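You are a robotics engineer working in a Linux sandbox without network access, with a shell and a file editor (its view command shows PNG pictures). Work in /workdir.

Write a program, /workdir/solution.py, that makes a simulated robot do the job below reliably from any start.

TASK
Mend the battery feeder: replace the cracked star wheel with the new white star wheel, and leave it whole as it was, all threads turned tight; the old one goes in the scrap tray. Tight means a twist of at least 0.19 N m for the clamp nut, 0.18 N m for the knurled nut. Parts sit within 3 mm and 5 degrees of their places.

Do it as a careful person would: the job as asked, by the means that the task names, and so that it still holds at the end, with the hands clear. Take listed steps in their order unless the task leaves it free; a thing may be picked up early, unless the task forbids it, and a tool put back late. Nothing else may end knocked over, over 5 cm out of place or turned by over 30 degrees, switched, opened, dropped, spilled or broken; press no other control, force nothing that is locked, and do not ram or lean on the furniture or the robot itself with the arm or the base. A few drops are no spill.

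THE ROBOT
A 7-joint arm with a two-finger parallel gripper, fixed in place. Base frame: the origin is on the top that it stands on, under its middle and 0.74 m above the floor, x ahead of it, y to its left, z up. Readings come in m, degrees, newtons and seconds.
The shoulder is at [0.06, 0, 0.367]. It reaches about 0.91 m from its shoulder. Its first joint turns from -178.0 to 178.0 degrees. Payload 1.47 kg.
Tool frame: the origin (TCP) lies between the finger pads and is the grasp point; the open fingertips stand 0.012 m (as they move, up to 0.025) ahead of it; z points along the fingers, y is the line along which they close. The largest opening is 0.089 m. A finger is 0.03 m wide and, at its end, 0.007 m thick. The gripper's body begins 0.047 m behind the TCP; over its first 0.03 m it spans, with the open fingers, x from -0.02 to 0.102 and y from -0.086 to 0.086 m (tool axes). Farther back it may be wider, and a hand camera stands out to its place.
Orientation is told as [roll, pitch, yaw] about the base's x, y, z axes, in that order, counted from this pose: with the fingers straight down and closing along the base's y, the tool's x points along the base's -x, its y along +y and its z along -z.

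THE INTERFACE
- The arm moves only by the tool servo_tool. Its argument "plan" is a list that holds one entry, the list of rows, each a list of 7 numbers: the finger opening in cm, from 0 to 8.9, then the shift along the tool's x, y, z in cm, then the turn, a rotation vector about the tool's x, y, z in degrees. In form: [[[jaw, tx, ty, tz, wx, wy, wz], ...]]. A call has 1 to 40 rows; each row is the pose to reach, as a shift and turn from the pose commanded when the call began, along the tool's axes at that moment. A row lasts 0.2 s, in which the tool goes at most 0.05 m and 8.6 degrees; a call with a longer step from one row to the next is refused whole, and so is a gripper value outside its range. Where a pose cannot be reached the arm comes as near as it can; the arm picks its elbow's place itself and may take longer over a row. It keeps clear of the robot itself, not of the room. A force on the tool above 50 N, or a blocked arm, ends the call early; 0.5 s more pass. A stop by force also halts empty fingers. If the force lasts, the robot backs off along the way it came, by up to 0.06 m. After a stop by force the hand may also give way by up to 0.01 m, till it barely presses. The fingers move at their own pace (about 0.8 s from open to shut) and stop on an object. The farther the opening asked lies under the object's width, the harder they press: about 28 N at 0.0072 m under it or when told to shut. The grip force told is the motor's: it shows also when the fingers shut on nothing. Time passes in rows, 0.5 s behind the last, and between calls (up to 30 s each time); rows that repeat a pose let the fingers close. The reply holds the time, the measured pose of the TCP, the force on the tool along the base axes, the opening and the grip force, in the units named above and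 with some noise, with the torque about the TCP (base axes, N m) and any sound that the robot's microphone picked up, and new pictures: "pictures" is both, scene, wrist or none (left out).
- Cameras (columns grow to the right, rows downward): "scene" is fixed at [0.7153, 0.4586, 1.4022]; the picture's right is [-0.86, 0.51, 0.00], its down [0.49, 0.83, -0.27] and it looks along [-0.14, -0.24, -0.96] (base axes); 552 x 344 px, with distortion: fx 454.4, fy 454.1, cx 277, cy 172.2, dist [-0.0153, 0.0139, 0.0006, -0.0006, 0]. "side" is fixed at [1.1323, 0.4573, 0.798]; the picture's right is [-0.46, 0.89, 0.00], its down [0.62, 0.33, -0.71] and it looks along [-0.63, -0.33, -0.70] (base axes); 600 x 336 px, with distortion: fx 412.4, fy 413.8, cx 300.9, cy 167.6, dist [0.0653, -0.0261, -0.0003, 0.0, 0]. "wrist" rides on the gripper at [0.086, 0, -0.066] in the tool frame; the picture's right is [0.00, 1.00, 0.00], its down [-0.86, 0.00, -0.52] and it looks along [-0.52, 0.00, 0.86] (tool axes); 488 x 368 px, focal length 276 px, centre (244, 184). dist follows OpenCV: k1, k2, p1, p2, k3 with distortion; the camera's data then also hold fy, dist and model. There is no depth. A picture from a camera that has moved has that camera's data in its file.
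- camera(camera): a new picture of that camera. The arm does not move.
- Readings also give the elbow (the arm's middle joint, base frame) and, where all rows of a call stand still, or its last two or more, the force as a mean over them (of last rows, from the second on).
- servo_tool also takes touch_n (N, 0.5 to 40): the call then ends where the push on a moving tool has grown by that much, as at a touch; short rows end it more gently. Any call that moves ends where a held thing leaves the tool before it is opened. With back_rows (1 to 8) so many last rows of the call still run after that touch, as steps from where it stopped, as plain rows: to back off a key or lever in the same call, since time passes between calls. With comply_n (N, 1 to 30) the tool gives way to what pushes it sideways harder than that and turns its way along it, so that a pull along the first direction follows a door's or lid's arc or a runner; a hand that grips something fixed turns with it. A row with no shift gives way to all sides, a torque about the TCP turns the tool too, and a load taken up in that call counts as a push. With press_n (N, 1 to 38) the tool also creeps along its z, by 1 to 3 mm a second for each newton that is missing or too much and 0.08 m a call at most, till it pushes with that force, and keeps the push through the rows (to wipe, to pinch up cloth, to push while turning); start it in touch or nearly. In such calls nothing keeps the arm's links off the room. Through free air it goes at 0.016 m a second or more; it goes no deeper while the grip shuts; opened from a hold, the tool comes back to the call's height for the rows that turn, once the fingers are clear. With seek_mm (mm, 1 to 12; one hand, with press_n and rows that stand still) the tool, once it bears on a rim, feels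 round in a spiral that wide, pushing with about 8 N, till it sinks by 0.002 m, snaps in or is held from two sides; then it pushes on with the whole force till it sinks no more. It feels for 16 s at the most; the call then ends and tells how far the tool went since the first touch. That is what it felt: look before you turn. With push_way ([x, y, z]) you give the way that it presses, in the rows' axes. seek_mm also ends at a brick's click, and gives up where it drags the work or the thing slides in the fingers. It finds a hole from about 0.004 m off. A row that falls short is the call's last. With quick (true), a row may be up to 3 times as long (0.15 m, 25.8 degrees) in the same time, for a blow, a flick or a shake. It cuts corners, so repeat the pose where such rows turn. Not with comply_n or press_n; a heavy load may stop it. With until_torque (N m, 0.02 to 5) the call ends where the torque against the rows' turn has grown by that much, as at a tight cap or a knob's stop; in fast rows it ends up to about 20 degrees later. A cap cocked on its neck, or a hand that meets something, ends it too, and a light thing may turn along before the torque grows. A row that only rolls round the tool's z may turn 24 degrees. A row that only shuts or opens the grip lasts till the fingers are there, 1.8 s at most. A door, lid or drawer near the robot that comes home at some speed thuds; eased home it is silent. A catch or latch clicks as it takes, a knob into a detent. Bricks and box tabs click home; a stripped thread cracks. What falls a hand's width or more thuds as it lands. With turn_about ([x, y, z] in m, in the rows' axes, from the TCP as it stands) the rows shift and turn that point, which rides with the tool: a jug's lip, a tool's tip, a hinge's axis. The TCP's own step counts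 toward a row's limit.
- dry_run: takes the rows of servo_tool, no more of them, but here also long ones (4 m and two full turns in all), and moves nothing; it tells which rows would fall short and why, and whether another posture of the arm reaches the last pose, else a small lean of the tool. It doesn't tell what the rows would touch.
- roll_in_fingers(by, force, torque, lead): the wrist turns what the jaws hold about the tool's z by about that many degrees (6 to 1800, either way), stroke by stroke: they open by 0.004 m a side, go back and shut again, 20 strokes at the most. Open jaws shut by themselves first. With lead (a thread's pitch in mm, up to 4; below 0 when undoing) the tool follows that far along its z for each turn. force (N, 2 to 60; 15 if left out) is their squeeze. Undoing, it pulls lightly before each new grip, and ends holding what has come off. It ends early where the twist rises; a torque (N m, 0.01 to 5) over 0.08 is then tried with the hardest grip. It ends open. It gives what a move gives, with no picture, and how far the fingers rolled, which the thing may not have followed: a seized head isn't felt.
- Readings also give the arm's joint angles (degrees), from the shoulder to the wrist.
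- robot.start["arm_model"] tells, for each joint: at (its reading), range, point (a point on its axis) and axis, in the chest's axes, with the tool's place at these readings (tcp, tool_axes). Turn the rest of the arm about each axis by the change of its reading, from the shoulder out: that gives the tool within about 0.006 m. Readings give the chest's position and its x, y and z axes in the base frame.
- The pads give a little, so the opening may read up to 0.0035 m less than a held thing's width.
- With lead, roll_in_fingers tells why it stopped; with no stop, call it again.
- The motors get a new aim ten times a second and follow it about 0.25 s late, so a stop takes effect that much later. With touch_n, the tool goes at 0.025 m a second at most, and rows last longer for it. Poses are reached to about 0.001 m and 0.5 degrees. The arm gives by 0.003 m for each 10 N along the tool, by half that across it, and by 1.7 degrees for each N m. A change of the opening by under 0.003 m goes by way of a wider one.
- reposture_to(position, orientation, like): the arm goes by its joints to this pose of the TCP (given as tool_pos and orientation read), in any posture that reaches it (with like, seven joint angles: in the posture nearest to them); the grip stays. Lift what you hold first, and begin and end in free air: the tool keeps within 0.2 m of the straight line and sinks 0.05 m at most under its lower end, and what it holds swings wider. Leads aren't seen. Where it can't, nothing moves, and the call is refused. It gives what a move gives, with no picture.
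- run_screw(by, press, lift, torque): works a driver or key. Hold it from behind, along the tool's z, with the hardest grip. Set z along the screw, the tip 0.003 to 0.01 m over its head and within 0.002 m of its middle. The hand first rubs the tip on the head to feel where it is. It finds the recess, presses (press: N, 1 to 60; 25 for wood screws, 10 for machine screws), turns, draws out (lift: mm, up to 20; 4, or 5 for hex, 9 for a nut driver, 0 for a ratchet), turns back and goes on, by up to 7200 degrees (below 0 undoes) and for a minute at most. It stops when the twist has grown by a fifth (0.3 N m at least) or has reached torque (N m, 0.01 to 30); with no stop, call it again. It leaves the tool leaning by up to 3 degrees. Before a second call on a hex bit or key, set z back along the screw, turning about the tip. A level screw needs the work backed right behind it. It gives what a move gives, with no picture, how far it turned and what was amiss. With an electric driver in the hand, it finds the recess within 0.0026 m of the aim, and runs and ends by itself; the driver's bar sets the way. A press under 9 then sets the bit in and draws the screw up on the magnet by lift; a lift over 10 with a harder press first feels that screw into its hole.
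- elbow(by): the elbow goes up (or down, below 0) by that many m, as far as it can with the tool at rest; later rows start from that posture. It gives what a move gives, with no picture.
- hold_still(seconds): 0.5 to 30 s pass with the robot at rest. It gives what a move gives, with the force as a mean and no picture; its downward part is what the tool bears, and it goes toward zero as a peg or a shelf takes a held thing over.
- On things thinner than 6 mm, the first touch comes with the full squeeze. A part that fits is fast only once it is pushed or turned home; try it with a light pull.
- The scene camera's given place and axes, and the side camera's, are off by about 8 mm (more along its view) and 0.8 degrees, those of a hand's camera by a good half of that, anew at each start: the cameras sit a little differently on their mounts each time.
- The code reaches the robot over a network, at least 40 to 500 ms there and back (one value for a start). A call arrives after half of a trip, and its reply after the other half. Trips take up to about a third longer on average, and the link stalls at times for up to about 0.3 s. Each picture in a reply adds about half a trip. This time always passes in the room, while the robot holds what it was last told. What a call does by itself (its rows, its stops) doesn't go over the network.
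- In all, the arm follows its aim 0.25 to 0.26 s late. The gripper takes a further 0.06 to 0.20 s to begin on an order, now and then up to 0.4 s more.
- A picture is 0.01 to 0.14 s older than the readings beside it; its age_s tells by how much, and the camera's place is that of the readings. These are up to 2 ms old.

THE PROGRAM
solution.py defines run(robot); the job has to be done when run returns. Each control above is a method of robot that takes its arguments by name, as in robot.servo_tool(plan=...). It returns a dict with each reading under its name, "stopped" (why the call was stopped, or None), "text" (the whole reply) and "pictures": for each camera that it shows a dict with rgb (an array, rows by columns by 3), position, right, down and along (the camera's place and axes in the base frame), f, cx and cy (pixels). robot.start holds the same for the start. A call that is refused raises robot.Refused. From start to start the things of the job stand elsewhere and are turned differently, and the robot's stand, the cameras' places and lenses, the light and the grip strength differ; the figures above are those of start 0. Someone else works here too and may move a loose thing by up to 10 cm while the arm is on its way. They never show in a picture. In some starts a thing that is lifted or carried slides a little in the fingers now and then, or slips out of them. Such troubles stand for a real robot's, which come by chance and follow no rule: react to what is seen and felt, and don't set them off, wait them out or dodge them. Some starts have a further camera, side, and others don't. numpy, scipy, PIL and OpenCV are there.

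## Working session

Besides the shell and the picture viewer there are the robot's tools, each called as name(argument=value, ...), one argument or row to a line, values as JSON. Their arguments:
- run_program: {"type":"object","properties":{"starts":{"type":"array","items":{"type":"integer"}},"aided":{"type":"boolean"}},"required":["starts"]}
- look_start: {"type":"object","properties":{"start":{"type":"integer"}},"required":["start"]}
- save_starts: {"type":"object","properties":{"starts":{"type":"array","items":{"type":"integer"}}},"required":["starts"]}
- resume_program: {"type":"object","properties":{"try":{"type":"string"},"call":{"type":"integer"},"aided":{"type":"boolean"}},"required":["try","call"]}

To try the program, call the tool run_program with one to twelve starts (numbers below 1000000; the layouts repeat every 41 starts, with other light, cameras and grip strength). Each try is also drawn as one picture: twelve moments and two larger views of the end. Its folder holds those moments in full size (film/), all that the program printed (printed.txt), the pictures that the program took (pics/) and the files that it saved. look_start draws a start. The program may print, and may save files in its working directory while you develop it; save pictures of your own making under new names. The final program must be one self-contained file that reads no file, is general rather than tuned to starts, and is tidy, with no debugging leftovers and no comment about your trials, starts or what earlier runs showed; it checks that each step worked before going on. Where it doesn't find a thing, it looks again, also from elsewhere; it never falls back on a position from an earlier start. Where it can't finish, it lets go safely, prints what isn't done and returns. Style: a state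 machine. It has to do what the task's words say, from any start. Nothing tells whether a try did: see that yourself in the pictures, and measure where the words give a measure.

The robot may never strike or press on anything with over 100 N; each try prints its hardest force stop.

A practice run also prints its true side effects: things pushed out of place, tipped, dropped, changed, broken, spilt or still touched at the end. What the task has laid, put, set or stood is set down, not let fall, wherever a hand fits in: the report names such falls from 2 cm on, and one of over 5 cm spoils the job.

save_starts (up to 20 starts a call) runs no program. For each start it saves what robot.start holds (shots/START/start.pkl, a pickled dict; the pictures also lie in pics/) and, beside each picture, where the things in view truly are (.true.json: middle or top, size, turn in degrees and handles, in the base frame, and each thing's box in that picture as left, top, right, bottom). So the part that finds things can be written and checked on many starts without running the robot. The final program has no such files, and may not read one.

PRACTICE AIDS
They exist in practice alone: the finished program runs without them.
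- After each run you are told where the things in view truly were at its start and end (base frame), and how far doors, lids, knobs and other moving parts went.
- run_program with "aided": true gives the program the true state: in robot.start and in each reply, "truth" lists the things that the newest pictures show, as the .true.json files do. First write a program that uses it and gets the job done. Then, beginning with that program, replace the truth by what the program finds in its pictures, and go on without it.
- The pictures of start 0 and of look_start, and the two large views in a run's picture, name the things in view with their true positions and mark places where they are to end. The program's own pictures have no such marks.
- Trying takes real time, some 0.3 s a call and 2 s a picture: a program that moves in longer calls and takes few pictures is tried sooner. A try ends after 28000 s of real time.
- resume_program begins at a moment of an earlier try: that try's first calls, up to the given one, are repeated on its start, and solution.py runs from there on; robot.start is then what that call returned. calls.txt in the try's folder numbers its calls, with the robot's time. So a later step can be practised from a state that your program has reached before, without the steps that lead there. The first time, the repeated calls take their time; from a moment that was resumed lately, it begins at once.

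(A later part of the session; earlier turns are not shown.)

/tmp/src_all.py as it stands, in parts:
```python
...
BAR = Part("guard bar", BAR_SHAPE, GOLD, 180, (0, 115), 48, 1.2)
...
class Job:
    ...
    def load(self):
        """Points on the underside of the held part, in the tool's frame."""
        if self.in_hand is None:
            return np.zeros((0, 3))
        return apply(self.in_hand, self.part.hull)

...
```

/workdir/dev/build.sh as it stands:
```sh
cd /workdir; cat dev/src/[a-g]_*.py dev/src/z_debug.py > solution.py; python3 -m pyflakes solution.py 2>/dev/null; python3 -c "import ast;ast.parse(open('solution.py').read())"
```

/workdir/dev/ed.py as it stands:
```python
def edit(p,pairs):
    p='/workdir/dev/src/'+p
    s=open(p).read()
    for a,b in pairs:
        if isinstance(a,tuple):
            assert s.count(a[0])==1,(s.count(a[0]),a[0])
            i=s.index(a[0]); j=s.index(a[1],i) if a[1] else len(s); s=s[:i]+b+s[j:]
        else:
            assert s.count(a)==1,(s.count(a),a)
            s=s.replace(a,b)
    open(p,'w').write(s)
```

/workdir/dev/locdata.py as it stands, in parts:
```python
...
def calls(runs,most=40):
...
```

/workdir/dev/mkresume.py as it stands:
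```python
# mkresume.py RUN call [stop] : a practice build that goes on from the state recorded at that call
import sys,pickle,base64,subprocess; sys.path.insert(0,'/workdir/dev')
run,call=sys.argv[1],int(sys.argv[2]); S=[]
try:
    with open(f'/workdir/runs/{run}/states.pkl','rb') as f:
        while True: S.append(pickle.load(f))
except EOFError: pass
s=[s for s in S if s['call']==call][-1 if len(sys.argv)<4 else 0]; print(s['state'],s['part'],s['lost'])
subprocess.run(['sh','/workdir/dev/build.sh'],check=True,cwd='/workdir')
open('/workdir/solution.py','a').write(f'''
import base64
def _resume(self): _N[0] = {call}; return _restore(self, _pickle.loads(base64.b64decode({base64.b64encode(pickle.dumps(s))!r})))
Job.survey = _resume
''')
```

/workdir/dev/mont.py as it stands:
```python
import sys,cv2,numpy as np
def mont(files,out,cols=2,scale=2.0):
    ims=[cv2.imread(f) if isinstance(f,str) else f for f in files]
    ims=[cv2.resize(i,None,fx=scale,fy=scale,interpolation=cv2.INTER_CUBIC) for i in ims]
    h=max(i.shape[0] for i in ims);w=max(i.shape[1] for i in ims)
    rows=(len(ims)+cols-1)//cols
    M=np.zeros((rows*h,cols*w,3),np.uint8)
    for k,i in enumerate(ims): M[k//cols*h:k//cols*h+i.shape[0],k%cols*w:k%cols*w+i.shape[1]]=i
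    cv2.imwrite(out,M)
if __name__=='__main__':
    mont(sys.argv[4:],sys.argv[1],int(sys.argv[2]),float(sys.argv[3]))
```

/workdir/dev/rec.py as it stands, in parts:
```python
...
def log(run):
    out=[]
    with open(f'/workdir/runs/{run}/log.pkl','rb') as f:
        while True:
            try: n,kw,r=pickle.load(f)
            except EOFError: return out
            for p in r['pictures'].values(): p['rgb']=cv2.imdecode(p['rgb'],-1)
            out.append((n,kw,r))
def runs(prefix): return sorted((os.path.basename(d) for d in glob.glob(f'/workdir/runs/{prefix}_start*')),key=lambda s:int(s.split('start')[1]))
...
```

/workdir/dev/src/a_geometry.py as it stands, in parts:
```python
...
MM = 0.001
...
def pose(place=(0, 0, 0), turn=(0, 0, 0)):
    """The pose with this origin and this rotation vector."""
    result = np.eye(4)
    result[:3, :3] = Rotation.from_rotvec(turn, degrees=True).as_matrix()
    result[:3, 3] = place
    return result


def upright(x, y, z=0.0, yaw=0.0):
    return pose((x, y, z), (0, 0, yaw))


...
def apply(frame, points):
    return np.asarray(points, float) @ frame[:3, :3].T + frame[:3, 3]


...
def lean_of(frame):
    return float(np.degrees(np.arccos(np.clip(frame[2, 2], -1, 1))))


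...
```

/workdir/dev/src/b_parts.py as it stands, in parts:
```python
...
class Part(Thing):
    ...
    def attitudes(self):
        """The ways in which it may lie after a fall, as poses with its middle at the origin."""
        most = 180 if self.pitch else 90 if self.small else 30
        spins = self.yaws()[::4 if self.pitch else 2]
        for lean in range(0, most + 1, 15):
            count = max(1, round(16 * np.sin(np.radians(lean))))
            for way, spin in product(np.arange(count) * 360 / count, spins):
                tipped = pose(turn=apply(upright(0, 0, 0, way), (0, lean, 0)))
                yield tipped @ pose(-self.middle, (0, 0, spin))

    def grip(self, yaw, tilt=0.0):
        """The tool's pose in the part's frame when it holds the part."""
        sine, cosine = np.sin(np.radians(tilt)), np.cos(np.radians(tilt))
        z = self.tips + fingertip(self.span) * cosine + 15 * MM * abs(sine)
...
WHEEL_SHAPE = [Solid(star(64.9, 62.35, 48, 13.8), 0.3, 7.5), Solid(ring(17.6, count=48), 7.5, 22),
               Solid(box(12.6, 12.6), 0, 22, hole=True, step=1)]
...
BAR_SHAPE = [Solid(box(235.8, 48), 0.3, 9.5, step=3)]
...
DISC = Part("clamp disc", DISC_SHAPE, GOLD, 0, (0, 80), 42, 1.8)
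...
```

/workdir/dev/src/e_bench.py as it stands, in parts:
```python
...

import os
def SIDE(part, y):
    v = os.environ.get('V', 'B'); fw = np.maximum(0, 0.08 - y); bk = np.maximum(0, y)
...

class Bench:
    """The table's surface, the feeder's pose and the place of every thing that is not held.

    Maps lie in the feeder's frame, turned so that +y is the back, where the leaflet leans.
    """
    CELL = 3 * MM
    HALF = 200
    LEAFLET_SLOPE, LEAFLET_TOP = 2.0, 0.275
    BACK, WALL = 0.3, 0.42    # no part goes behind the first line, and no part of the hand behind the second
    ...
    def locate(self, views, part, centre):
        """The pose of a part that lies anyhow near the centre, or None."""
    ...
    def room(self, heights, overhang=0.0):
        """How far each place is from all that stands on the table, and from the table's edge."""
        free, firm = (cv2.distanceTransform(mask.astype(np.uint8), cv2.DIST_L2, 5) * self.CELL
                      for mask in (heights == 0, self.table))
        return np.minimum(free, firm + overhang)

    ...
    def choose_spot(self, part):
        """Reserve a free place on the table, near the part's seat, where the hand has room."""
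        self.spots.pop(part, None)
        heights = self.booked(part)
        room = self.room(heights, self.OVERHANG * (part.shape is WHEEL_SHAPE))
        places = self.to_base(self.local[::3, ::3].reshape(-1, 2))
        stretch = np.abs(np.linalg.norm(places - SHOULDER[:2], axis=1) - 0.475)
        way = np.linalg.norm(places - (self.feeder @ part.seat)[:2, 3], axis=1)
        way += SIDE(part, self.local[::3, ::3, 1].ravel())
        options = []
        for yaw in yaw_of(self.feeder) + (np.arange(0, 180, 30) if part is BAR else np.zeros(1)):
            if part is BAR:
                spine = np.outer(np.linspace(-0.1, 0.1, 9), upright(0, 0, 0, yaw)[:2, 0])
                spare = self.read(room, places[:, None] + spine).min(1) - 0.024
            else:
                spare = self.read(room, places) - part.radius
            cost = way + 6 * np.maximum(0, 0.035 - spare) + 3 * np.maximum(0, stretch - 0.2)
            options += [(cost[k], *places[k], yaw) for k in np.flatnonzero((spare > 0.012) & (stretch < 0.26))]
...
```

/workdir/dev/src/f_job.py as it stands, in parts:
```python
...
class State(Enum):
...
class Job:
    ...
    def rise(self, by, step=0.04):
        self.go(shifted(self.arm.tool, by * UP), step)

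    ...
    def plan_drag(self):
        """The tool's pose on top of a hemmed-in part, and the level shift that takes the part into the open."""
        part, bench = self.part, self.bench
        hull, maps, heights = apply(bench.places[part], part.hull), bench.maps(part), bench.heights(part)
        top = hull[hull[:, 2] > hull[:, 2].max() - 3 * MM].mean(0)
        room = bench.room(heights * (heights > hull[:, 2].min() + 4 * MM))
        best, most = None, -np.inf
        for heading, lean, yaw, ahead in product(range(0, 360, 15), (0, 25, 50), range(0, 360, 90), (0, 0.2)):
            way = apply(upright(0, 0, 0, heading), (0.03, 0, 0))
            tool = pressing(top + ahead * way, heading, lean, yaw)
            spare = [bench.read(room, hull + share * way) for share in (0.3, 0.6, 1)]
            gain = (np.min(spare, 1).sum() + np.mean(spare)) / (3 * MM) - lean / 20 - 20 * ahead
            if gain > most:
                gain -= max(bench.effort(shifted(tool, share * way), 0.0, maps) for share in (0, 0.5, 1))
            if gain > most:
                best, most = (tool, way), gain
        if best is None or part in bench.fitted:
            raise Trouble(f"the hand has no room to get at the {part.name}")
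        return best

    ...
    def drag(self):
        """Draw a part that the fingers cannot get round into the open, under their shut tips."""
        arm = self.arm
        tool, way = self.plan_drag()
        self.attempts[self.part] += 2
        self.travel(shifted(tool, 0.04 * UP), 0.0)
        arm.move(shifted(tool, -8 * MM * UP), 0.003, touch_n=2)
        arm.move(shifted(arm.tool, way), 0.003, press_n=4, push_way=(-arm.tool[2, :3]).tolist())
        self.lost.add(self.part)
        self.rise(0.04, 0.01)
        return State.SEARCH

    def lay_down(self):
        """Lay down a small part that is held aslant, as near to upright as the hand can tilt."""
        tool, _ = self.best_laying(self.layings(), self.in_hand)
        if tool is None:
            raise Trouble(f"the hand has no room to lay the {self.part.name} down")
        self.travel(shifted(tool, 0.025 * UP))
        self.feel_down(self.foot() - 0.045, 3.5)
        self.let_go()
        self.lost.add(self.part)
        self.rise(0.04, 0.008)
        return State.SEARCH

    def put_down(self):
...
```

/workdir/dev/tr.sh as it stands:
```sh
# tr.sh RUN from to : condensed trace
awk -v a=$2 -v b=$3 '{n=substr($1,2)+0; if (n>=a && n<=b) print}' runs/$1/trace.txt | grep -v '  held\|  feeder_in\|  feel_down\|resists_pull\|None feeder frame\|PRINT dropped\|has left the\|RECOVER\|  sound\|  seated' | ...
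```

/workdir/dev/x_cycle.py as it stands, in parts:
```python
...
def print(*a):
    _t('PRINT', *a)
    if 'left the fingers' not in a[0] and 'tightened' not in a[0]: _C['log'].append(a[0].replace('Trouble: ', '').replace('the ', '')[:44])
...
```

```bash
cd /workdir; cat dev/locdata.py dev/base.py dev/rec.py | cut -c1-220; sed -n 150,217p dev/src/c_vision.py
```

```text
# every locate call of some runs, with the truth
import sys,re,os; sys.path.insert(0,'/workdir/dev')
from straydata import *
def calls(runs,most=40):
    out=[]
    for run in runs:
        L=rec.log(run); prev=0; n=0
        for l in open(f'/workdir/runs/{run}/trace.txt'):
            m=re.match(r'\[(\d+) \d+s\]   locate (.*) near (\[.*?\]) (.*)',l)
            if not m: continue
            N=int(m[1]); part=TH[m[2]]; c=np.array(eval(m[3]))/1000
            idx=[i for i in range(max(prev+1,N-14),N+1) if 'wrist' in L[i][2]['pictures'] and L[i][0]=='servo_tool'][-3:]; prev=N
            B,st=bench_at(run,N-1)
            def view(i):
                r=L[i][2]; v=View(r['pictures']['wrist'],tool_of(r),r['width']); v.set_mount(st['mount']); return v
            name={'spacer':'spacer ring'}.get(part.name, part.name if part in (CRACKED,DISC,KNOB,BAR) else ' '.join(part.name.split()[1:]))
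            T=[t for i in idx for t in L[i][2].get('truth',[]) if t['name']==name and 'centre' in t and np.linalg.norm(np.array(t['centre'])-c)<0.045]
            same=[p for q,p in B.places.items() if q.shape is part.shape and q is not part]
            T=[t for t in T if all(np.linalg.norm(apply(p,(0,0,0.01))-t['centre'])>0.012 for p in same)]
            out.append(dict(run=run,N=N,part=part,c=c,bench=B,views=[view(i) for i in idx],truth=T[0] if T else None,was=m[4][:40]))
            n+=1
            if n>=most: break
    return out
if __name__=='__main__':
    S=calls([sys.argv[1]]); ims=[]
    for s in S:
        if s['N'] in map(int,sys.argv[2:]):
            print(s['N'],s['truth'],s['was'])
            ims+=[crop(v,s['c'],0.06,260) for v in s['views']]
    mont(ims,'v/m.png',6,1.0)
import pickle, time
import numpy as np
from scipy.spatial.transform import Rotation as Rot
R0 = np.diag([-1.0, 1.0, -1.0])
ROOM = "joints allow a turn about the tool's z of"
def Rz(d): return Rot.from_euler('z', d, degrees=True).as_matrix()
def pose_of(r):
    return np.array(r['tool_pos']), Rot.from_euler('xyz', r['orientation'], degrees=True).as_matrix() @ R0
def down(yaw, tilt=0.0):
    return Rz(yaw) @ R0 @ Rot.from_euler('y', tilt, degrees=True).as_matrix()
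class Arm:
    def __init__(s, robot, jaw=8.9):
        s.r = robot; s.last = robot.start; s.jaw = jaw; s.log = []
        s.p, s.R = pose_of(s.last); s.n = 1
    def brief(s, tag=''):
        r = s.last
        print(tag, r['time'], r['tool_pos'], r['orientation'], 'aim', np.round(s.p, 4), 'F', r.get('mean force', r['contact_force']), 'T', r['wrist_torque'], 'w', r['width'], r['finger_force'], 'j7', r['joint angles'][6]
    def rows(s, rs, free=False, **kw):
        s.last = s.r.servo_tool(plan=[[[float(x) for x in r] for r in rs]], **kw)
        q, Q = pose_of(s.last); e = np.array(rs[-1], float); s.jaw = e[0]
        st = s.last['stopped']
        if 'press_n' in kw or 'comply_n' in kw or (st and "row's line" not in st):
            s.p, s.R, s.n = q, Q, 1
        elif st:
            d = s.R @ e[1:4] / 100; w = e[4:]
            if np.linalg.norm(w) > 5: s.p, s.R, s.n = q, Q, 1
            else: s.p = s.p + d * ((q - s.p) @ d) / (d @ d)
        else:
            s.p = s.p + s.R @ e[1:4] / 100; s.R = s.R @ Rot.from_rotvec(e[4:], degrees=True).as_matrix()
            if free:
                s.n += 1; k = max(1 / s.n, 0.1)
                s.p = s.p + k * (q - s.p); s.R = s.R @ Rot.from_rotvec(k * Rot.from_matrix(s.R.T @ Q).as_rotvec()).as_matrix()
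        return s.last
    def go(s, p=None, R=None, jaw=None, step=0.045, turn=8.0, hold=1, free=True, **kw):
        p = s.p if p is None else np.array(p, float)
        R = s.R if R is None else R
        if jaw is not None: s.jaw = jaw
        d = s.R.T @ (p - s.p); w = Rot.from_matrix(s.R.T @ R).as_rotvec(degrees=True)
        n = max(1, int(np.ceil(max(np.linalg.norm(d) / step, np.linalg.norm(w) / turn))))
        assert n + hold <= 40, n
        return s.rows([[s.jaw, *(d * 100 * k / n), *(w * k / n)] for k in list(range(1, n + 1)) + [n] * hold], free=free and not kw, **kw)
    def z(s, z, **kw): return s.go([s.p[0], s.p[1], z], **kw)
    def grip(s, jaw): return s.rows([[jaw, 0, 0, 0, 0, 0, 0]])
    def roll(s, deg, jaw=None, dz=0.0, rate=23.5, pre=0, post=0, **kw):
        jaw = s.jaw if jaw is None else jaw
        n = int(np.ceil(abs(deg) / rate))
        rs = [[jaw, 0, 0, 0, 0, 0, 0]] * pre + [[jaw, 0, 0, dz * 100 * k / n, 0, 0, deg * k / n] for k in list(range(1, n + 1)) + [n] * post]
        return s.rows(rs, **kw)
    def snap(s, name, cam='wrist'):
        r = s.r.camera(camera=cam)
        s.log.append((name, r, s.last))
        pickle.dump(s.log, open('log.pkl', 'wb'))
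        return r
def tr(r, names=None):
    for t in r.get('truth', []):
        if names is None or t['name'] in names: print('   ', t['name'], t.get('centre', t.get('top')), t.get('size'), t.get('yaw'), t.get('tilt'), t.get('foot_top_z'))
def setdown(a, xy, zhigh, ztouch, yaw, jaw_open, lift=0.025):
    a.z(a.p[2] + lift, step=0.008); assert not a.last['stopped'], a.last['stopped']
    a.z(zhigh, hold=2); a.snap('held')
    a.go([*xy, zhigh], down(yaw))
    a.go([*xy, ztouch + 0.012], down(yaw), hold=1); a.brief('over')
    a.z(ztouch - 0.01, step=0.002, touch_n=4); a.brief('touch')
    a.grip(jaw_open)
    a.z(ztouch + 0.05, hold=2); r = a.snap('placed')
    a.z(0.20)
def pickup(a, xy, z, jaw, yaw=-90):
    a.z(max(a.p[2], 0.19)); a.go([*xy, 0.19], down(yaw), jaw=jaw); a.z(z + 0.02); a.z(z, step=0.005, hold=2); a.grip(0); a.brief('pick')
    a.z(z + 0.02, step=0.01); a.z(0.19)
def slide(a, xy, z0, z1, yaw, jaw):
    a.go([*xy, 0.19], down(yaw)); a.z(z0 + 0.015); a.z(z0, step=0.005); a.brief('over')
    for k in range(3):
        a.z(z1 - 0.006, step=0.003, touch_n=12); a.brief('down')
        if a.p[2] < z1 + 0.002: break
        a.rows([[0, 0, 0, 0, 0, 0, 0]] * 3, press_n=8, seek_mm=3); a.brief('seek')
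    a.grip(jaw); a.z(a.p[2] + 0.04, step=0.02); a.z(0.19)
def screw(a, xy, z0, name, jaw, lead):
    a.go([*xy, 0.19], down(-90)); a.roll(-85); a.z(z0 + 0.012); a.z(z0 + 0.005, step=0.003); a.brief('over')
    a.z(z0 - 0.01, step=0.002, touch_n=5); a.brief('touch'); tr(a.snap('on'), [name])
    for k in range(10):
        push = 0.2 if k == 0 else 0
        rs = [[0, 0, 0, push, 0, 0, 0]] + [[0, 0, 0, push + lead * 0.089 * i / 14, 0, 0, 320 * i / 14] for i in range(1, 15)]
        a.rows(rs, until_torque=0.1); a.brief('stroke'); tr(a.last, [name])
        if a.last['stopped']: break
        if k == 0:
            a.z(a.p[2] + 0.007, hold=3, free=False); a.brief('pull'); a.z(a.p[2] - 0.005, free=False)
        a.roll(-320, jaw, pre=1)
    a.rows([[0, 0, 0, 0, 0, 0, 0]] * 3); a.brief('still')
    a.grip(jaw); a.roll(-60); a.grip(0); a.brief('regrip')
    for k in range(12):
        a.roll(3, rate=3, post=2); a.brief('tight')
        if abs(a.last['wrist_torque'][2]) > 0.4: break
    a.grip(jaw); a.z(0.19); tr(a.snap('done'), [name]); a.roll(-65 - a.last['joint angles'][6])
import pickle,cv2,numpy as np,glob,sys,os
def log(run):
    out=[]
    with open(f'/workdir/runs/{run}/log.pkl','rb') as f:
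        while True:
            try: n,kw,r=pickle.load(f)
            except EOFError: return out
            for p in r['pictures'].values(): p['rgb']=cv2.imdecode(p['rgb'],-1)
            out.append((n,kw,r))
def runs(prefix): return sorted((os.path.basename(d) for d in glob.glob(f'/workdir/runs/{prefix}_start*')),key=lambda s:int(s.split('start')[1]))
def source(g,files='abcdef'):
    src=''.join(open(f).read() for f in sorted(glob.glob(f'/workdir/dev/src/[{files}]_*.py')))
    open('/tmp/src_all.py','w').write(src)
    exec(compile(src,'/tmp/src_all.py','exec'),g)
    change = np.zeros(len(values))
    for _ in range(6):
        weight = weights / (1 + ((base + slopes @ change) / scale) ** 2) ** 2
        normal = slopes.T @ (slopes * weight[:, None]) + np.eye(len(values))
        change = -np.linalg.solve(normal, slopes.T @ (weight * base) + values / spread)
    return values + change * spread


def fit(views, shape, place_of, spread, others=(), reaches=REACHES):
    """Fit a shape whose pose is place_of(unknowns). Returns the pose and its support."""
    values = np.zeros(len(spread))
    for reach in reaches:
        traces = [Trace(view, shape, place_of(values), others, reach) for view in views]
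        weights = np.concatenate([trace.weight * trace.strength for trace in traces])
        values = solve(lambda v: np.concatenate([trace.misses(place_of(v)) for trace in traces]),
                       weights, values, spread, 0.6 * reach)
    frame = place_of(values)
    return frame, max(trace.support(frame) for trace in traces)


def level_grid(centre, radius, cell):
    steps = np.arange(-round(radius / cell), round(radius / cell) + 1) * cell
    return np.dstack(np.meshgrid(centre[0] + steps, centre[1] + steps))


def layers(colours, shown, *classes):
    """The direction and clearness of edges in a picture, then which pixels fall in each class."""
    colours = cv2.GaussianBlur(colours, (0, 0), 0.8)
    by_x, by_y = (cv2.Sobel(colours, -1, *order, scale=1 / 8) for order in ((1, 0), (0, 1)))
    xx, yy, xy = (by_x * by_x).sum(2), (by_y * by_y).sum(2), (by_x * by_y).sum(2)
    shown = cv2.erode(shown.astype(np.uint8), np.ones((5, 5), np.uint8))
    gain = shown / (xx + yy + (0.025 * (np.linalg.norm(colours, axis=2) + 60)) ** 2)
    members = [shown * (belongs(colours) - 0.5) for belongs in classes]
    return np.dstack([(xx - yy) * gain, 2 * xy * gain, *members]).astype(np.float32)


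def edge_kernel(points, normals, half, depth):
    """A kernel for layers that answers to edges at these offsets from its middle."""
    kernel = np.zeros((2 * half + 1, 2 * half + 1, depth), np.float32)
    columns, rows = np.clip(np.round(points).astype(int).T + half, 0, 2 * half)
    double = 2 * np.arctan2(normals[:, 1], normals[:, 0])
    np.add.at(kernel[..., :2], (rows, columns), np.c_[np.cos(double), np.sin(double)] / max(1, len(points)))
    return kernel


def scan(view, solid, z, centre, radius, yaws, count, coloured):
    """The upright poses, with foot at z, where the solid's top best matches the picture.

    Edges along its rim count, and so does its colour, which coloured tells for each pixel.
    """
    size = np.linalg.norm(solid.points, axis=1).max()
    cell = max(1.5 * MM, size / 36)
    half = int(size / cell) + 2
    grid = level_grid(centre, radius + half * cell, cell)
    fields = layers(*view.flatten(grid, z + solid.top), coloured)
    scores = []
    for yaw in yaws:
        turn = upright(0, 0, 0, yaw)[:2, :2].T
        rim = solid.points @ turn / cell
        kernel = edge_kernel(rim, solid.normals @ turn, half, 3)
        columns, rows = np.round(0.75 * rim).astype(int).T + half
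        np.add.at(kernel, (rows, columns, 2), 1 / len(rim))
        scores.append(cv2.matchTemplate(fields, kernel, cv2.TM_CCORR))
    turns = np.argmax(scores, 0)
    return [upright(*grid[row + half, column + half], z, yaws[turns[row, column]])
            for row, column in islice(peaks_of(np.max(scores, 0), 0.2, 3), count)]
```

```bash
cd /workdir; cat > /tmp/e1.py <<'E'
import sys; sys.path.insert(0,'/workdir/dev')
from ed import edit
edit('b_parts.py',[("""                yield tipped @ pose(-self.middle, (0, 0, spin))
""","""                yield tipped @ pose(-self.middle, (0, 0, spin))
        if self.shape is BAR_SHAPE:
            for roll, spin in product((-75, -60, -45, 45, 60, 75, 90), spins):
                yield upright(0, 0, 0, spin) @ pose(turn=(roll, 0, 0)) @ pose(-self.middle)
""")])
edit('f_job.py',[("""        self.rise(0.04, 0.01)
        return State.SEARCH
""","""        self.rise(0.04, 0.01)
        return State.CHOOSE
"""),("""        self.rise(0.04, 0.008)
        return State.SEARCH
""","""        self.rise(0.04, 0.008)
        return State.CHOOSE
""")])
edit('e_bench.py',[(("import os\n","class Bench:"),""),
("""        way += SIDE(part, self.local[::3, ::3, 1].ravel())
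""","""        rearward = self.local[::3, ::3, 1].ravel()
        if part.shape is WHEEL_SHAPE:
            way += np.maximum(0, rearward)
        elif part is not DISC:
            way += np.maximum(0, 0.08 - rearward)
"""),
('''        """Reserve a free place on the table, near the part's seat, where the hand has room."""
''','''        """Reserve a free place on the table, near the part's seat, where the hand has room.

        What would bounce or roll far if it fell goes toward the back, away from the table's edge.
        """
''')])
E
python3 /tmp/e1.py; sed -n 1,8p dev/src/e_bench.py; cat > /tmp/t1.py <<'E'
import sys; sys.path.insert(0,'/workdir/dev')
from locdata import *
import time
for run in ('039_start3','039_start21'):
  for s in calls([run],9):
    B,part=s['bench'],s['part']; B.places[part]=upright(*s['c'][:2]); t0=time.time()
    P=B.locate(s['views'],part,s['c']); t=s['truth']
    print(run,s['N'],s['c'],t,None if P is None else (np.round(apply(P,part.middle),3).tolist(),round(lean_of(P))),time.time()-t0)
  L=rec.log(run); print([t for r in L[-30:] for t in r[2].get('truth',[]) if t['name']=='guard bar'][-1:])
E
python3 /tmp/t1.py
```

```text
# ---------------------------------------------------------------- the workbench

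class Bench:
    """The table's surface, the feeder's pose and the place of every thing that is not held.

    Maps lie in the feeder's frame, turned so that +y is the back, where the leaflet leans.
039_start3 123 [ 0.392 -0.307  0.005] {'name': 'guard bar', 'centre': [0.395, -0.308, 0.005], 'size': [0.236, 0.048, 0.01], 'yaw': 151.0, 'tilt': 180, 'foot_top_z': [0.0, 0.01]} ([0.395, -0.308, 0.006], 0) 14.064162254333496
039_start3 174 [ 0.46  -0.238  0.017] {'name': 'guard bar', 'centre': [0.449, -0.246, 0.024], 'size': [0.236, 0.048, 0.01], 'yaw': 136.0, 'tilt': 90, 'foot_top_z': [0.0, 0.048]} ([0.449, -0.245, 0.024], 90) 14.795741081237793
[{'name': 'guard bar', 'centre': [0.449, -0.246, 0.024], 'size': [0.236, 0.048, 0.01], 'yaw': 136.0, 'tilt': 90, 'foot_top_z': [0.0, 0.048]}]
039_start21 126 [0.53  0.052 0.005] None ([0.544, -0.059, 0.025], 54) 13.982871770858765
[{'name': 'guard bar', 'centre': [0.545, -0.06, 0.022], 'size': [0.236, 0.048, 0.01], 'yaw': 179.0, 'tilt': 53, 'foot_top_z': [0.0, 0.044]}]
```

```bash
cd /workdir; cat > /tmp/t2.py <<'E'
import sys; sys.path.insert(0,'/workdir/dev')
import rec, numpy as np, cv2
from mont import mont
from collections import Counter
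ims=[]
for run in rec.runs('039'):
    L=rec.log(run); seq=[]
    for i,r in enumerate(L):
        for t in r[2].get('truth',[]):
            if t['name']=='guard bar' and r[2]['pictures']:
                v=(t.get('tilt',0)//10*10)
                if not seq or seq[-1][1]!=v: seq.append((i,v))
    print(run,seq)
L=rec.log('039_start3')
idx=[i for i,r in enumerate(L) if 'wrist' in r[2]['pictures'] and 100<i<140]; print(idx)
mont([L[i][2]['pictures']['wrist']['rgb'][...,::-1].copy() for i in idx[:6]],'v/m.png',3,1.0)
E
python3 /tmp/t2.py
```

```text
039_start3 [(0, 0), (117, 180), (164, 90)]
039_start4 [(0, 0), (116, 180), (148, 0), (213, 180)]
039_start7 [(0, 0), (139, 180), (200, 0), (242, 50), (264, 20), (269, 0), (310, 20), (328, 0)]
039_start13 [(0, 0), (118, 180), (205, 170), (222, 180)]
039_start20 [(0, 0), (116, 180), (173, 0), (255, 180), (278, 0)]
039_start21 [(0, 0), (116, 50)]
039_start30 [(0, 0), (151, 160), (175, 170), (180, 180), (214, 0)]
039_start31 [(0, 0), (118, 180), (161, 0)]
[103, 117, 119, 121, 123, 125, 137]
```

View /workdir/v/m.png

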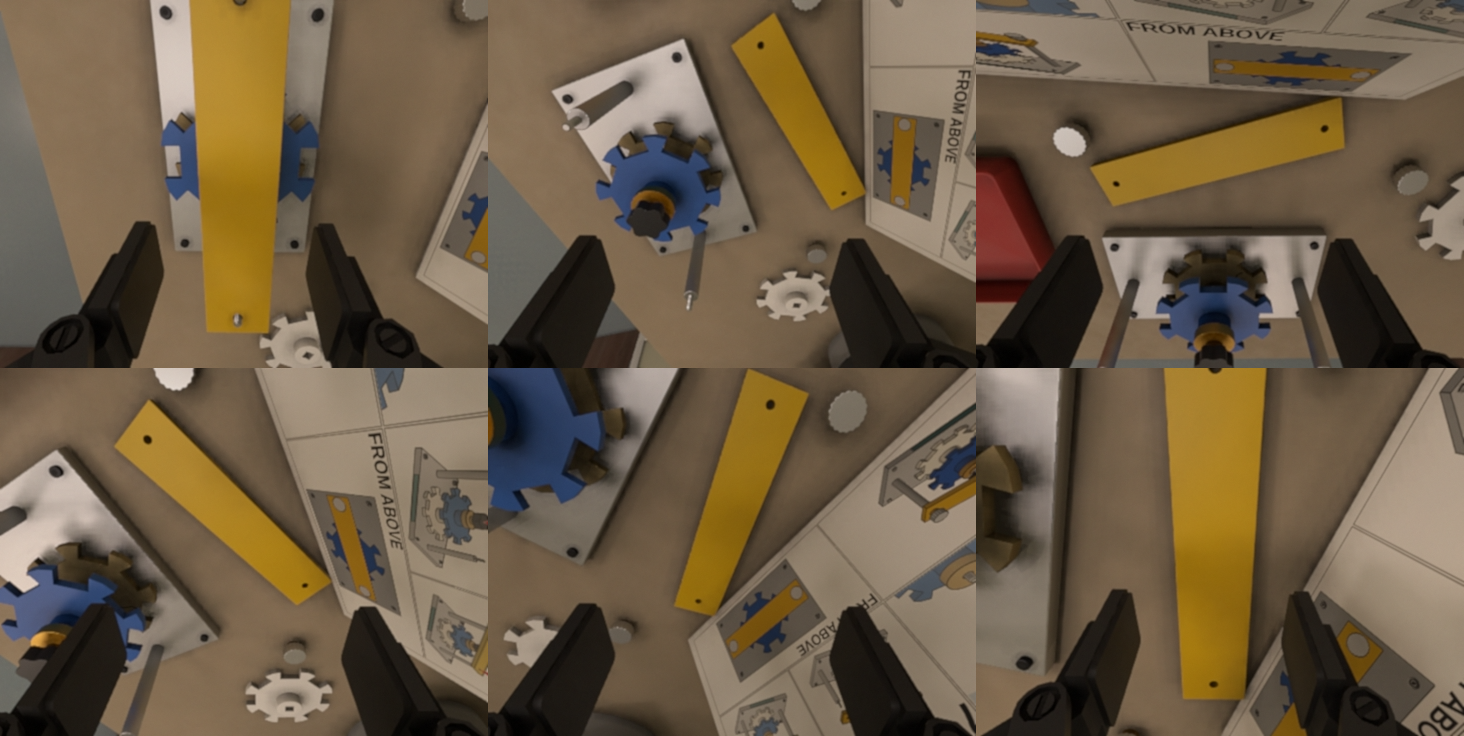

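```bash
cd /workdir; cat > /tmp/e1.py <<'E'
import sys; sys.path.insert(0,'/workdir/dev')
from ed import edit
edit('f_job.py',[('''        """The tool's pose on top of a hemmed-in part, and the level shift that takes the part into the open."""
''','''        """The tool's pose on top of a hemmed-in part, and the level shift that takes the part into the open.

        A bar that stands on its edge is drawn crosswise, which lays it flat.
        """
'''),
("""            gain = (np.min(spare, 1).sum() + np.mean(spare)) / (3 * MM) - lean / 20 - 20 * ahead
""","""            gain = (np.min(spare, 1).sum() + np.mean(spare)) / (3 * MM) - lean / 20 - 20 * ahead
            gain += (part is BAR) * abs(way @ bench.places[part][:3, 2]) / MM
""")])
E
python3 /tmp/e1.py; python3 dev/mkresume.py 039_start21 114; grep -n "^114\|^113\|^115" runs/039_start21/calls.txt | cut -c1-120
```

```text
search guard bar ['guard bar']
113:113 246.3 s servo_tool
114:114 248.2 s servo_tool
115:115 249.5 s reposture_to
```

resume_program(
  try="039_start21",
  call=114,
  aided=true,
)

```text
start 21: the program ran to its end; ended at 1070 s after 428 calls; force stops 0; side effects: none; picture: runs/040_start21/film.png
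truly, at the start (base frame, m): star wheel middle [0.274, 0.022, 0.011], turned -134.0 degrees; star wheel middle [0.55, 0.13, 0.069], turned 180.0 degrees; clamp disc middle [0.55, 0.13, 0.085], turned 180.0 degrees; guard bar middle [0.55, 0.13, 0.12], turned 180.0 degrees; clamp nut middle [0.55, 0.13, 0.102], turned 180.0 degrees; knurled nut middle [0.652, 0.13, 0.134], turned 180.0 degrees; knurled nut middle [0.448, 0.13, 0.134], turned 180.0 degrees; cracked star wheel middle [0.55, 0.13, 0.031], turned 180.0 degrees; scrap tray top [0.84, 0.05, 0.004], turned 180.0 degrees; leaflet middle [0.609, -0.156, 0.133], turned 179.0 degrees
truly, at the end (base frame, m): star wheel middle [0.55, 0.13, 0.031], turned -90.0 degrees; star wheel middle [0.55, 0.13, 0.069], turned -180.0 degrees; clamp disc middle [0.55, 0.13, 0.085], turned 166.0 degrees; guard bar middle [0.551, 0.13, 0.12], turned 180.0 degrees; knurled nut middle [0.652, 0.13, 0.134], turned 97.0 degrees; knurled nut middle [0.448, 0.13, 0.134], turned 29.0 degrees; cracked star wheel middle [0.843, 0.051, 0.015], turned 45.0 degrees; scrap tray top [0.84, 0.05, 0.004], turned 180.0 degrees; leaflet middle [0.609, -0.157, 0.133], turned 179.0 degrees; scrap tray middle [0.84, 0.05, 0.018], turned 180.0 degrees
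[388] The clamp nut is tightened to 0.29 N m.
[475] The left knurled nut is tightened to 0.29 N m.
[534] The right knurled nut is tightened to 0.36 N m.
[541] The feeder is mended and the cracked star wheel is in the scrap tray.
```

```bash
cd /workdir; sh dev/tr.sh 040_start21 100 330 | head -50; python3 dev/mkresume.py 039_start3 162
```

```text
[114] SEARCH guard bar table
[126]   locate guard bar [544, -64, 20] y179.2 l53.0 feeder frame [5, 194, 20] y-0.9 l53.0 sup 0.94
[126] RETRIEVE guard bar table
[126] DRAG guard bar table
[126]   plan_drag [8, 186, 65] y179.9 l130.0 way [ -0. -30.   0.]
[131] SEARCH guard bar table
[142]   locate guard bar [545, -24, 0] y-0.8 l0.1 feeder frame [4, 154, 0] y179.2 l0.1 sup 0.96
[142] UNSCREW clamp nut table
[168] PUT_DOWN clamp nut table
[179]   spot clamp nut [628, 262, 0] y26.1 l0.0 sup 0.90
[179] PICK_UP clamp disc table
[189] PUT_DOWN clamp disc table
[198]   spot clamp disc [545, 263, 0] y0.0 l0.0 sup 0.88
[198] PICK_UP blue  table
[208] PUT_DOWN blue  table
[217]   spot blue  [321, 179, 0] y14.9 l0.0 sup 0.90
[217] PICK_UP spacer table
[226] PUT_DOWN spacer table
[235]   spot spacer [376, 71, 0] y-0.0 l0.0 sup 0.88
[238]   spot scrap tray [840, 50, 0] y-0.3 l0.0 sup 0.76
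[238] PICK_UP cracked  tray
[248] PUT_DOWN cracked  tray
[259]   spot cracked  [842, 50, 4] y44.7 l0.0 sup 0.87
[259] PICK_UP white  seat
[262]   spot white  [273, 22, 0] y45.9 l0.0 sup 0.78
[269] FIT white  seat
[280] PICK_UP spacer seat
[284]   spot spacer [376, 71, 0] y-0.0 l0.0 sup 0.88
[291] FIT spacer seat
[303] PICK_UP blue  seat
[307]   spot blue  [321, 178, 0] y14.9 l0.0 sup 0.90
[313] FIT blue  seat
[324] PICK_UP clamp disc seat
[327]   spot clamp disc [545, 263, 0] y0.0 l0.0 sup 0.85
search guard bar ['guard bar']
```

resume_program(
  try="039_start3",
  call=162,
  aided=true,
)

```text
start 3: the program ran to its end; ended at 1209 s after 445 calls; force stops 1, the hardest at 50 N; side effects: none; picture: runs/041_start3/film.png
truly, at the start (base frame, m): star wheel middle [0.246, -0.054, 0.011], turned -72.0 degrees; star wheel middle [0.516, -0.191, 0.069], turned 135.0 degrees; clamp disc middle [0.516, -0.191, 0.085], turned 135.0 degrees; guard bar middle [0.516, -0.191, 0.12], turned 135.0 degrees; knurled nut middle [0.588, -0.263, 0.134], turned 135.0 degrees; knurled nut middle [0.444, -0.119, 0.134], turned 135.0 degrees; cracked star wheel middle [0.516, -0.191, 0.031], turned 135.0 degrees; scrap tray top [0.665, -0.452, 0.004], turned 135.0 degrees; leaflet middle [0.308, -0.45, 0.133], turned 131.0 degrees
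truly, at the end (base frame, m): star wheel middle [0.516, -0.191, 0.031], turned -45.0 degrees; star wheel middle [0.516, -0.19, 0.069], turned 135.0 degrees; clamp disc middle [0.517, -0.191, 0.085], turned 133.0 degrees; guard bar middle [0.517, -0.191, 0.12], turned 135.0 degrees; knurled nut middle [0.588, -0.263, 0.134], turned 50.0 degrees; knurled nut middle [0.444, -0.119, 0.134], turned 62.0 degrees; cracked star wheel middle [0.666, -0.455, 0.015], turned 104.0 degrees; scrap tray top [0.665, -0.452, 0.004], turned 135.0 degrees; scrap tray middle [0.665, -0.452, 0.018], turned 135.0 degrees; leaflet middle [0.308, -0.45, 0.133], turned 131.0 degrees
[193] Trouble: the fingers did not get the guard bar.
[325] Trouble: the fingers did not get the guard bar.
[460] The clamp nut is tightened to 0.30 N m.
[545] The left knurled nut is tightened to 0.29 N m.
[600] The right knurled nut is tightened to 0.33 N m.
[607] The feeder is mended and the cracked star wheel is in the scrap tray.
```

```bash
cd /workdir; sh dev/tr.sh 041_start3 100 250 | head -16; cat dev/evalspots.py; cat dev/evalplan2.py | head -60
```

```text
[162] SEARCH guard bar table
[174]   locate guard bar [445, -248, 24] y136.1 l89.9 feeder frame [8, 91, 24] y1.0 l89.9 sup 0.79
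[174] RETRIEVE guard bar table
[174] DRAG guard bar table
[174]   plan_drag [11, 86, 73] y180.0 l180.0 way [ 0. 30.  0.]
[179] SEARCH guard bar table
[185]   locate guard bar [434, -259, 1] y135.6 l4.2 feeder frame [9, 107, 1] y0.5 l4.2 sup 0.89
[185] RETRIEVE guard bar table
[193]   stop: stopped in row 1: the force on the tool passed its limit at  [0.4004, -0.2337, 0.036] [-0, -1, 0] 0.07
[193] PRINT Trouble: the fingers did not get the guard bar.
[195] UNSCREW clamp nut table
[222] PUT_DOWN clamp nut table
[232]   spot clamp nut [527, -382, 0] y-3.2 l0.0 sup 0.83
[232] PICK_UP clamp disc table
[242] PUT_DOWN clamp disc table
# spots on the real maps of earlier runs
import sys; sys.path.insert(0,'/workdir/dev')
from locdata import *
runs=[r for p in sys.argv[1:] for r in rec.runs(p) if os.path.exists(f'/workdir/runs/{r}/log.pkl')]
ims=[]; Y=[]
for run in runs:
    s=[s for s in states(run) if 'feeder' in s][0]; B,_=bench_at(run,s['call'])
    B.fixtures=np.maximum(np.where(np.isclose(B.fixtures,0.11),0,B.fixtures),B.relief([(STAND,np.eye(4))])).astype(np.float32)
    if WHITE not in B.places or TRAY not in B.places: continue
    B.spots={}
    try:
        for part in SPOT_ORDER: B.choose_spot(part)
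    except Trouble as e: print(run,e); continue
    P=[inverse(B.feeder)@B.spots[p] for p in TAKE_OFF[:-1]]
    Y.append([p[1,3] for p in P]+[gap(B.spots[p],B.feeder@p.seat) for p in TAKE_OFF[:-1]]+[abs(wrap(yaw_of(P[2]),180))])
    im=picture(B)[25:245,55:345].copy(); cv2.putText(im,run[9:],(3,14),0,0.5,(255,255,0)); ims.append(im)
Y=np.array(Y); print([p.name[:7] for p in TAKE_OFF[:-1]]); print('y<-50',(Y[:,:7]<-0.05).sum(0),'of',len(Y),'y<30',(Y[:,:7]<0.03).sum(0),'way',np.round(Y[:,7:14].mean(0)*1000),np.round(Y[:,7:14].max(0)*1000),'bar turned',(Y[:,14]>1).sum())
mont(ims[:24],'v/m.png',6,1.0)
# plan the whole job on the real maps of earlier runs; then move parts at random
import sys; sys.path.insert(0,'/workdir/dev')
from locdata import *
runs=[r for p in sys.argv[3:] for r in rec.runs(p) if os.path.exists(f'/workdir/runs/{r}/log.pkl')][int(sys.argv[1])::2]
for run in runs:
    rng=np.random.default_rng(1)
    s=[s for s in states(run) if 'feeder' in s][0]; B,_=bench_at(run,s['call']); L=rec.log(run)
    B.fixtures=np.maximum(np.where(np.isclose(B.fixtures,0.11),0,B.fixtures),B.relief([(STAND,np.eye(4))])).astype(np.float32)
    if WHITE not in B.places or TRAY not in B.places: print('skip',run); continue
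    J=Job(type('R',(),{'start':L[s['call']][2]})); J.bench=B; B.spots={}
    for part in SPOT_ORDER: B.choose_spot(part)
    out=[]; ways=[round(gap(p,B.feeder@q.seat)*1000) for q,p in B.spots.items()]
    for part,target in [(p,'tray' if p is CRACKED else 'table') for p in TAKE_OFF]+[(p,'seat') for p in PUT_ON]:
        J.part=part
        if target=='seat' and part is not WHITE:
            home=B.places[part]; solid=B.grown(np.maximum(B.relief(B.things(part)),B.barred()),0.012); n=0; spots=dict(B.spots)
            for k in range(200):
                if n>=int(sys.argv[2]): break
                a=rng.uniform(0,2*np.pi); P=shifted(home,rng.uniform(0.05,0.095)*np.array([np.cos(a),np.sin(a),0])); body=apply(P,part.hull)
                if B.read(solid,body).max()>0 or not (B.read(B.table,body)|(B.read(B.grown(PLATE.covers(B.to_base(B.local)),0.03),body)>0)).all(): continue
                B.places[part]=P; J.target='seat'; B.spots[part]=P; n+=1
                try:
                    g=J.plan_grip()
                    if g is None: J.plan_drag(); o='DRAG'
                    else: o='ok' if J.target=='seat' and B.effort(P@g,part.opening,B.maps(part))<2 and abs(g[2,0])<0.23 else 'hard' if J.target=='seat' else 'via'
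                except Trouble: o='FAIL'
                if o=='FAIL':
                    im=picture(B)[25:245,55:345].copy(); c=B.cells(P[:3,3]); cv2.circle(im,(int(c[0])-55,int(380-c[1])-25),12,(255,0,255),1); cv2.putText(im,run[9:]+part.name[:9],(3,14),0,0.5,(255,255,0))
                    cv2.imwrite(f'/tmp/fails/{run}_{part.name[:7].replace(" ","_")}_{k}.png',im); pickle.dump((B.feeder,{t.name:p for t,p in B.places.items()},[t.name for t in B.fitted],B.table,B.fixtures,part.name,run),open(f'/tmp/fails/{run}_{part.name[:7].replace(" ","_")}_{k}.pkl','wb'))
                print('move',o,part.name.replace(' ','_'),run)
            B.places[part]=home; B.spots=spots
        J.target=target
        g=J.plan_grip(); tilt=np.degrees(np.arcsin(g[2,0]))
        e0=B.effort(B.places[part]@g,part.opening,B.maps(part))
        pl,e=J.easiest(J.destinations(J.target),inverse(g),B.maps(part)); B.places[part]=pl
        if target=='seat': B.fitted.add(part); B.spots.pop(part,None)
        else: B.fitted.discard(part)
        if (abs(tilt)>1 and part is not BAR) or J.target!=target or max(e,e0)>2 or B.turned_round(part,pl): out.append(f'{part.name[:7]}>{J.target} t{tilt:.0f} e{e0:.1f}/{e:.1f} {"TURNED" if B.turned_round(part,pl) else ""}')
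    print('plan',run,ways,out,flush=True)
```

```bash
cd /workdir; sed -n '/^\[18[5-9]\|^\[19[0-5]/p;/^\[3[0-4][0-9] /p' runs/041_start3/trace.txt | cut -c1-170 | head -50; cat dev/calls.py | head -20; python3 - <<'E'
import sys; sys.path.insert(0,'/workdir/dev')
import rec, numpy as np
from mont import mont
L=rec.log('041_start3')
for i in list(range(20,34)):
    n,kw,r=L[i]; print(i+162,n,{k:v for k,v in kw.items() if k not in('plan','like')} if n=='servo_tool' else '',r['tool_pos'],r['orientation'],r['contact_force'],r['width'],r['stopped'] and r['stopped'][:50],[ (t['centre'],t['tilt'],t['yaw']) for t in r.get('truth',[]) if t['name']=='guard bar'][:1] if r['pictures'] else '')
idx=[i for i,r in enumerate(L) if 'wrist' in r[2]['pictures'] and 17<i<24]
mont([L[i][2]['pictures']['wrist']['rgb'][...,::-1].copy() for i in idx[:3]],'v/m.png',3,1.0)
E
```

```text
[185 392s]   locate guard bar near [449.0, -245.0, 5.0] [434.5, -259.9, 1.7] y135.6 l4.2 feeder frame [9.0, 107.2, 1.7] y0.5 l4.2 sup 0.89
[185 392s] RETRIEVE guard bar table
[193 416s]   stop: stopped in row 1: the force on the tool passed its limit at  [0.4004, -0.2337, 0.036] [-0.3, -1.6, 0.2] 0.07
[193 416s] PRINT Trouble: the fingers did not get the guard bar.
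[193 416s] RECOVER guard bar table
[195 419s] UNSCREW clamp nut table
[301 618s] PUT_DOWN cracked star wheel tray
[307 630s]   held cracked star wheel [0.0, -0.4, 0.3] y0.0 l0.0 in hand [-10.4, -0.4, 36.0] y-148.0 l157.8 sup 0.82
[309 634s]   feel_down foot 4.2 aim -2.0 F [-0.8, 0.7, 0.5]
[312 638s]   spot cracked star wheel [666.3, -455.2, 4.0] y14.4 l0.0 sup 0.86
[312 638s] SEARCH cracked star wheel tray
[318 648s]   locate guard bar near [434.0, -260.0, 5.0] [441.5, -254.4, 3.1] y135.0 l7.1 feeder frame [7.9, 98.4, 3.1] y-0.0 l7.1 sup 0.82
[318 648s] RETRIEVE guard bar table
[325 670s] PRINT Trouble: the fingers did not get the guard bar.
[325 670s] RECOVER guard bar table
[328 676s] SEARCH guard bar table
[334 686s]   locate guard bar near [441.0, -255.0, 5.0] [423.0, -275.6, 0.9] y138.1 l0.6 feeder frame [6.1, 126.4, 0.9] y3.0 l0.6 sup 0.90
[334 686s] PICK_UP white star wheel seat
[337 704s]   spot white star wheel [246.1, -53.7, 0.0] y18.0 l0.0 sup 0.80
[344 713s] FIT white star wheel seat
[347 720s]   held white star wheel [0.3, -0.3, -0.2] y-0.0 l0.1 in hand [5.8, 0.1, 36.8] y-30.7 l168.2 sup 0.72
[347 720s]   feeder_in [-0.0, 0.1, 0.0] y-0.0 l0.0 sup 0.71
import sys; sys.path.insert(0,'/workdir/dev')
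from rec import *
L=log(sys.argv[1])
for i in range(int(sys.argv[2]),min(len(L),int(sys.argv[3])+1)):
    n,kw,r=L[i]
    if 'plan' not in kw: print(i,n,kw); continue
    p=kw['plan'][0]
    extra=[l for l in r['text'].split('\n') if ':' not in l or l.split(':')[0] not in ('time','tool_pos','orientation','contact_force','wrist_torque','width','finger_force','joint angles','elbow','chest position','chest axes','mean force',"joints allow a turn about the tool's z of")]
    print(i,len(p),np.round(p[-1],1).tolist(),r['time'],r['tool_pos'],r['orientation'],r['contact_force'],r['width'],[round(j) for j in r['joint angles']],round(r['elbow'][2],2),' '.join(extra)[:110])
182 reposture_to  [0.4778, -0.2467, 0.1785] [-0.1, -0.1, 179.6] [-0.2, 0.6, -0.6] 0.0883 None 
183 servo_tool {'pictures': 'wrist'} [0.4779, -0.2467, 0.1785] [-0.1, -0.1, 179.5] [-0.5, 0.1, 0.9] 0.0883 None [([0.434, -0.261, 0.005], 0, 136.0)]
184 reposture_to  [0.4344, -0.2694, 0.1789] [-0.2, -0.1, 54.1] [0.2, 0.1, 0.0] 0.0883 None 
185 servo_tool {'pictures': 'wrist'} [0.4344, -0.2695, 0.1788] [-0.2, -0.1, 54.2] [-0.7, -0.7, 0.6] 0.0883 None [([0.434, -0.261, 0.005], 0, 136.0)]
186 reposture_to  [0.402, -0.2308, 0.0975] [-4.3, 8.0, 134.9] [-1.0, -0.9, -0.4] 0.0883 None 
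187 servo_tool {} [0.4016, -0.2316, 0.0805] [-4.3, 8.0, 134.9] [-0.7, 0.7, -1.4] 0.0615 None 
188 servo_tool {} [0.4013, -0.2308, 0.0579] [-4.2, 8.2, 135.0] [-1.1, -0.3, -0.1] 0.0615 None 
189 servo_tool {'touch_n': 6} [0.403, -0.2316, 0.0359] [-4.2, 8.3, 135.0] [0.0, -0.1, -0.3] 0.0615 None 
190 servo_tool {} [0.4035, -0.2302, 0.0333] [-4.6, 7.8, 135.0] [-0.6, 0.9, 5.4] 0.0621 None 
191 servo_tool {} [0.4022, -0.2316, 0.0336] [-4.6, 8.2, 135.1] [0.3, 2.1, 8.8] 0.0626 None 
192 servo_tool {} [0.4037, -0.23, 0.033] [-4.4, 8.2, 135.3] [0.0, 2.6, 12.9] 0.0634 None 
193 servo_tool {} [0.4004, -0.2337, 0.036] [-4.3, 7.7, 134.7] [-0.3, -1.6, 0.2] 0.0251 stopped in row 1: the force on the tool passed its 
194 servo_tool {} [0.4018, -0.2313, 0.0349] [-4.3, 7.7, 134.9] [-0.2, -1.0, 0.3] 0.0625 None 
195 servo_tool {} [0.4015, -0.2306, 0.0848] [-4.3, 7.7, 135.0] [0.2, -0.2, -0.2] 0.0625 None 
```

View /workdir/v/m.png

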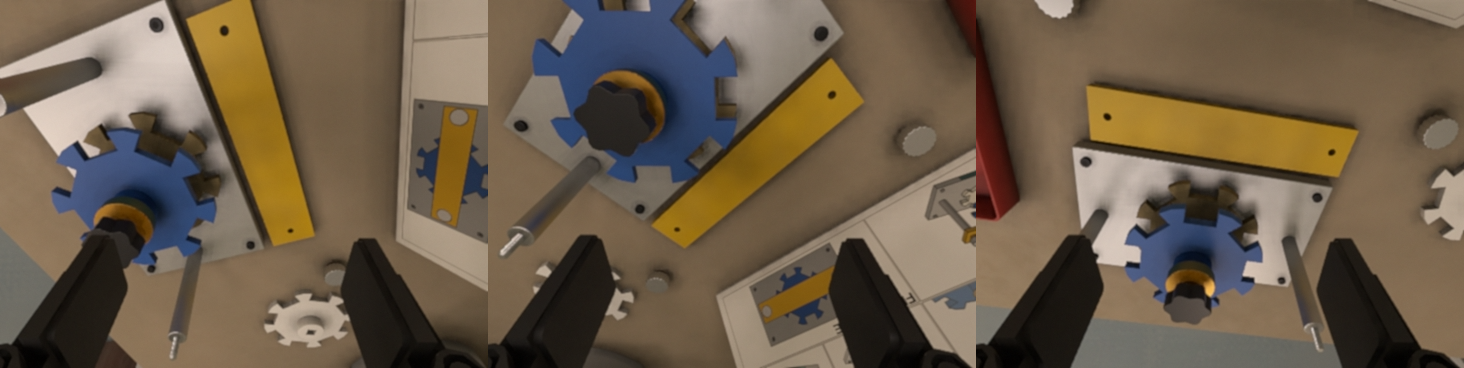

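```bash
cd /workdir; ls runs | sed 's/_start.*//' | uniq -c | tail -12 | tr '\n' ' '; cat > /tmp/t3.py <<'E'
import sys,pickle,os; sys.path.insert(0,'/workdir/dev')
import rec, numpy as np
F=[]
for p in ('032','033','037','038','039','040','041'):
  for run in rec.runs(p):
    fn=f'/workdir/runs/{run}/log.pkl'
    if not os.path.exists(fn): continue
    L=[]
    with open(fn,'rb') as f:
        while True:
            try: n,kw,r=pickle.load(f); r.pop('pictures'); L.append((n,kw,r))
            except EOFError: break
    for i in range(2,len(L)):
        n,kw,r=L[i]
        if n=='servo_tool' and kw['plan'][0][0][0]==0 and L[i-1][2]['width']>0.035 and L[i-1][2]['finger_force']<3 and len(kw['plan'][0])==1:
            q=L[i-1][2]; F.append((q['contact_force'][2],np.hypot(*q['contact_force'][:2]),run,i,q['width'],q['tool_pos'][2],r['width']))
F.sort(reverse=True); print(len(F)); 
for f in F[:16]: print(f)
print(np.percentile([f[0] for f in F],[1,50,90,99]))
E
python3 /tmp/t3.py
```

```text
     10 030       8 031      12 032      12 033       1 034      12 035      12 036       3 037       8 038       8 039       1 040       1 041 559
(6.6, np.float64(1.9235384061671343), '041_start3', 163, 0.0628, 0.0317, 0.0274)
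(1.8, np.float64(0.8062257748298549), '038_start20', 268, 0.0621, 0.0323, 0.048)
(1.6, np.float64(0.1), '039_start31', 235, 0.0618, 0.0254, 0.0479)
(1.5, np.float64(0.5), '039_start30', 165, 0.0616, 0.0324, 0.0478)
(1.3, np.float64(0.6324555320336759), '033_start91', 200, 0.0521, 0.0688, 0.0367)
(1.3, np.float64(0.4242640687119285), '033_start115', 237, 0.0501, 0.0337, 0.0358)
(1.2, np.float64(1.0770329614269007), '033_start115', 471, 0.038, 0.1537, 0.0276)
(1.2, np.float64(0.9), '032_start85', 182, 0.0495, 0.092, 0.0362)
(1.2, np.float64(0.7071067811865475), '039_start31', 255, 0.0622, 0.1408, 0.048)
(1.2, np.float64(0.58309518948453), '032_start91', 277, 0.052, 0.0273, 0.038)
(1.2, np.float64(0.565685424949238), '033_start91', 223, 0.0502, 0.059, 0.0357)
(1.2, np.float64(0.5099019513592785), '033_start136', 448, 0.0415, 0.0279, 0.0271)
(1.2, np.float64(0.3), '039_start7', 322, 0.062, 0.0329, 0.0479)
(1.2, np.float64(0.3), '039_start4', 183, 0.0616, 0.0253, 0.0479)
(1.2, np.float64(0.223606797749979), '032_start100', 262, 0.0518, 0.0274, 0.0375)
(1.1, np.float64(1.1), '033_start120', 545, 0.0418, 0.0294, 0.0275)
[-1.1    0.     0.7    1.242]
```

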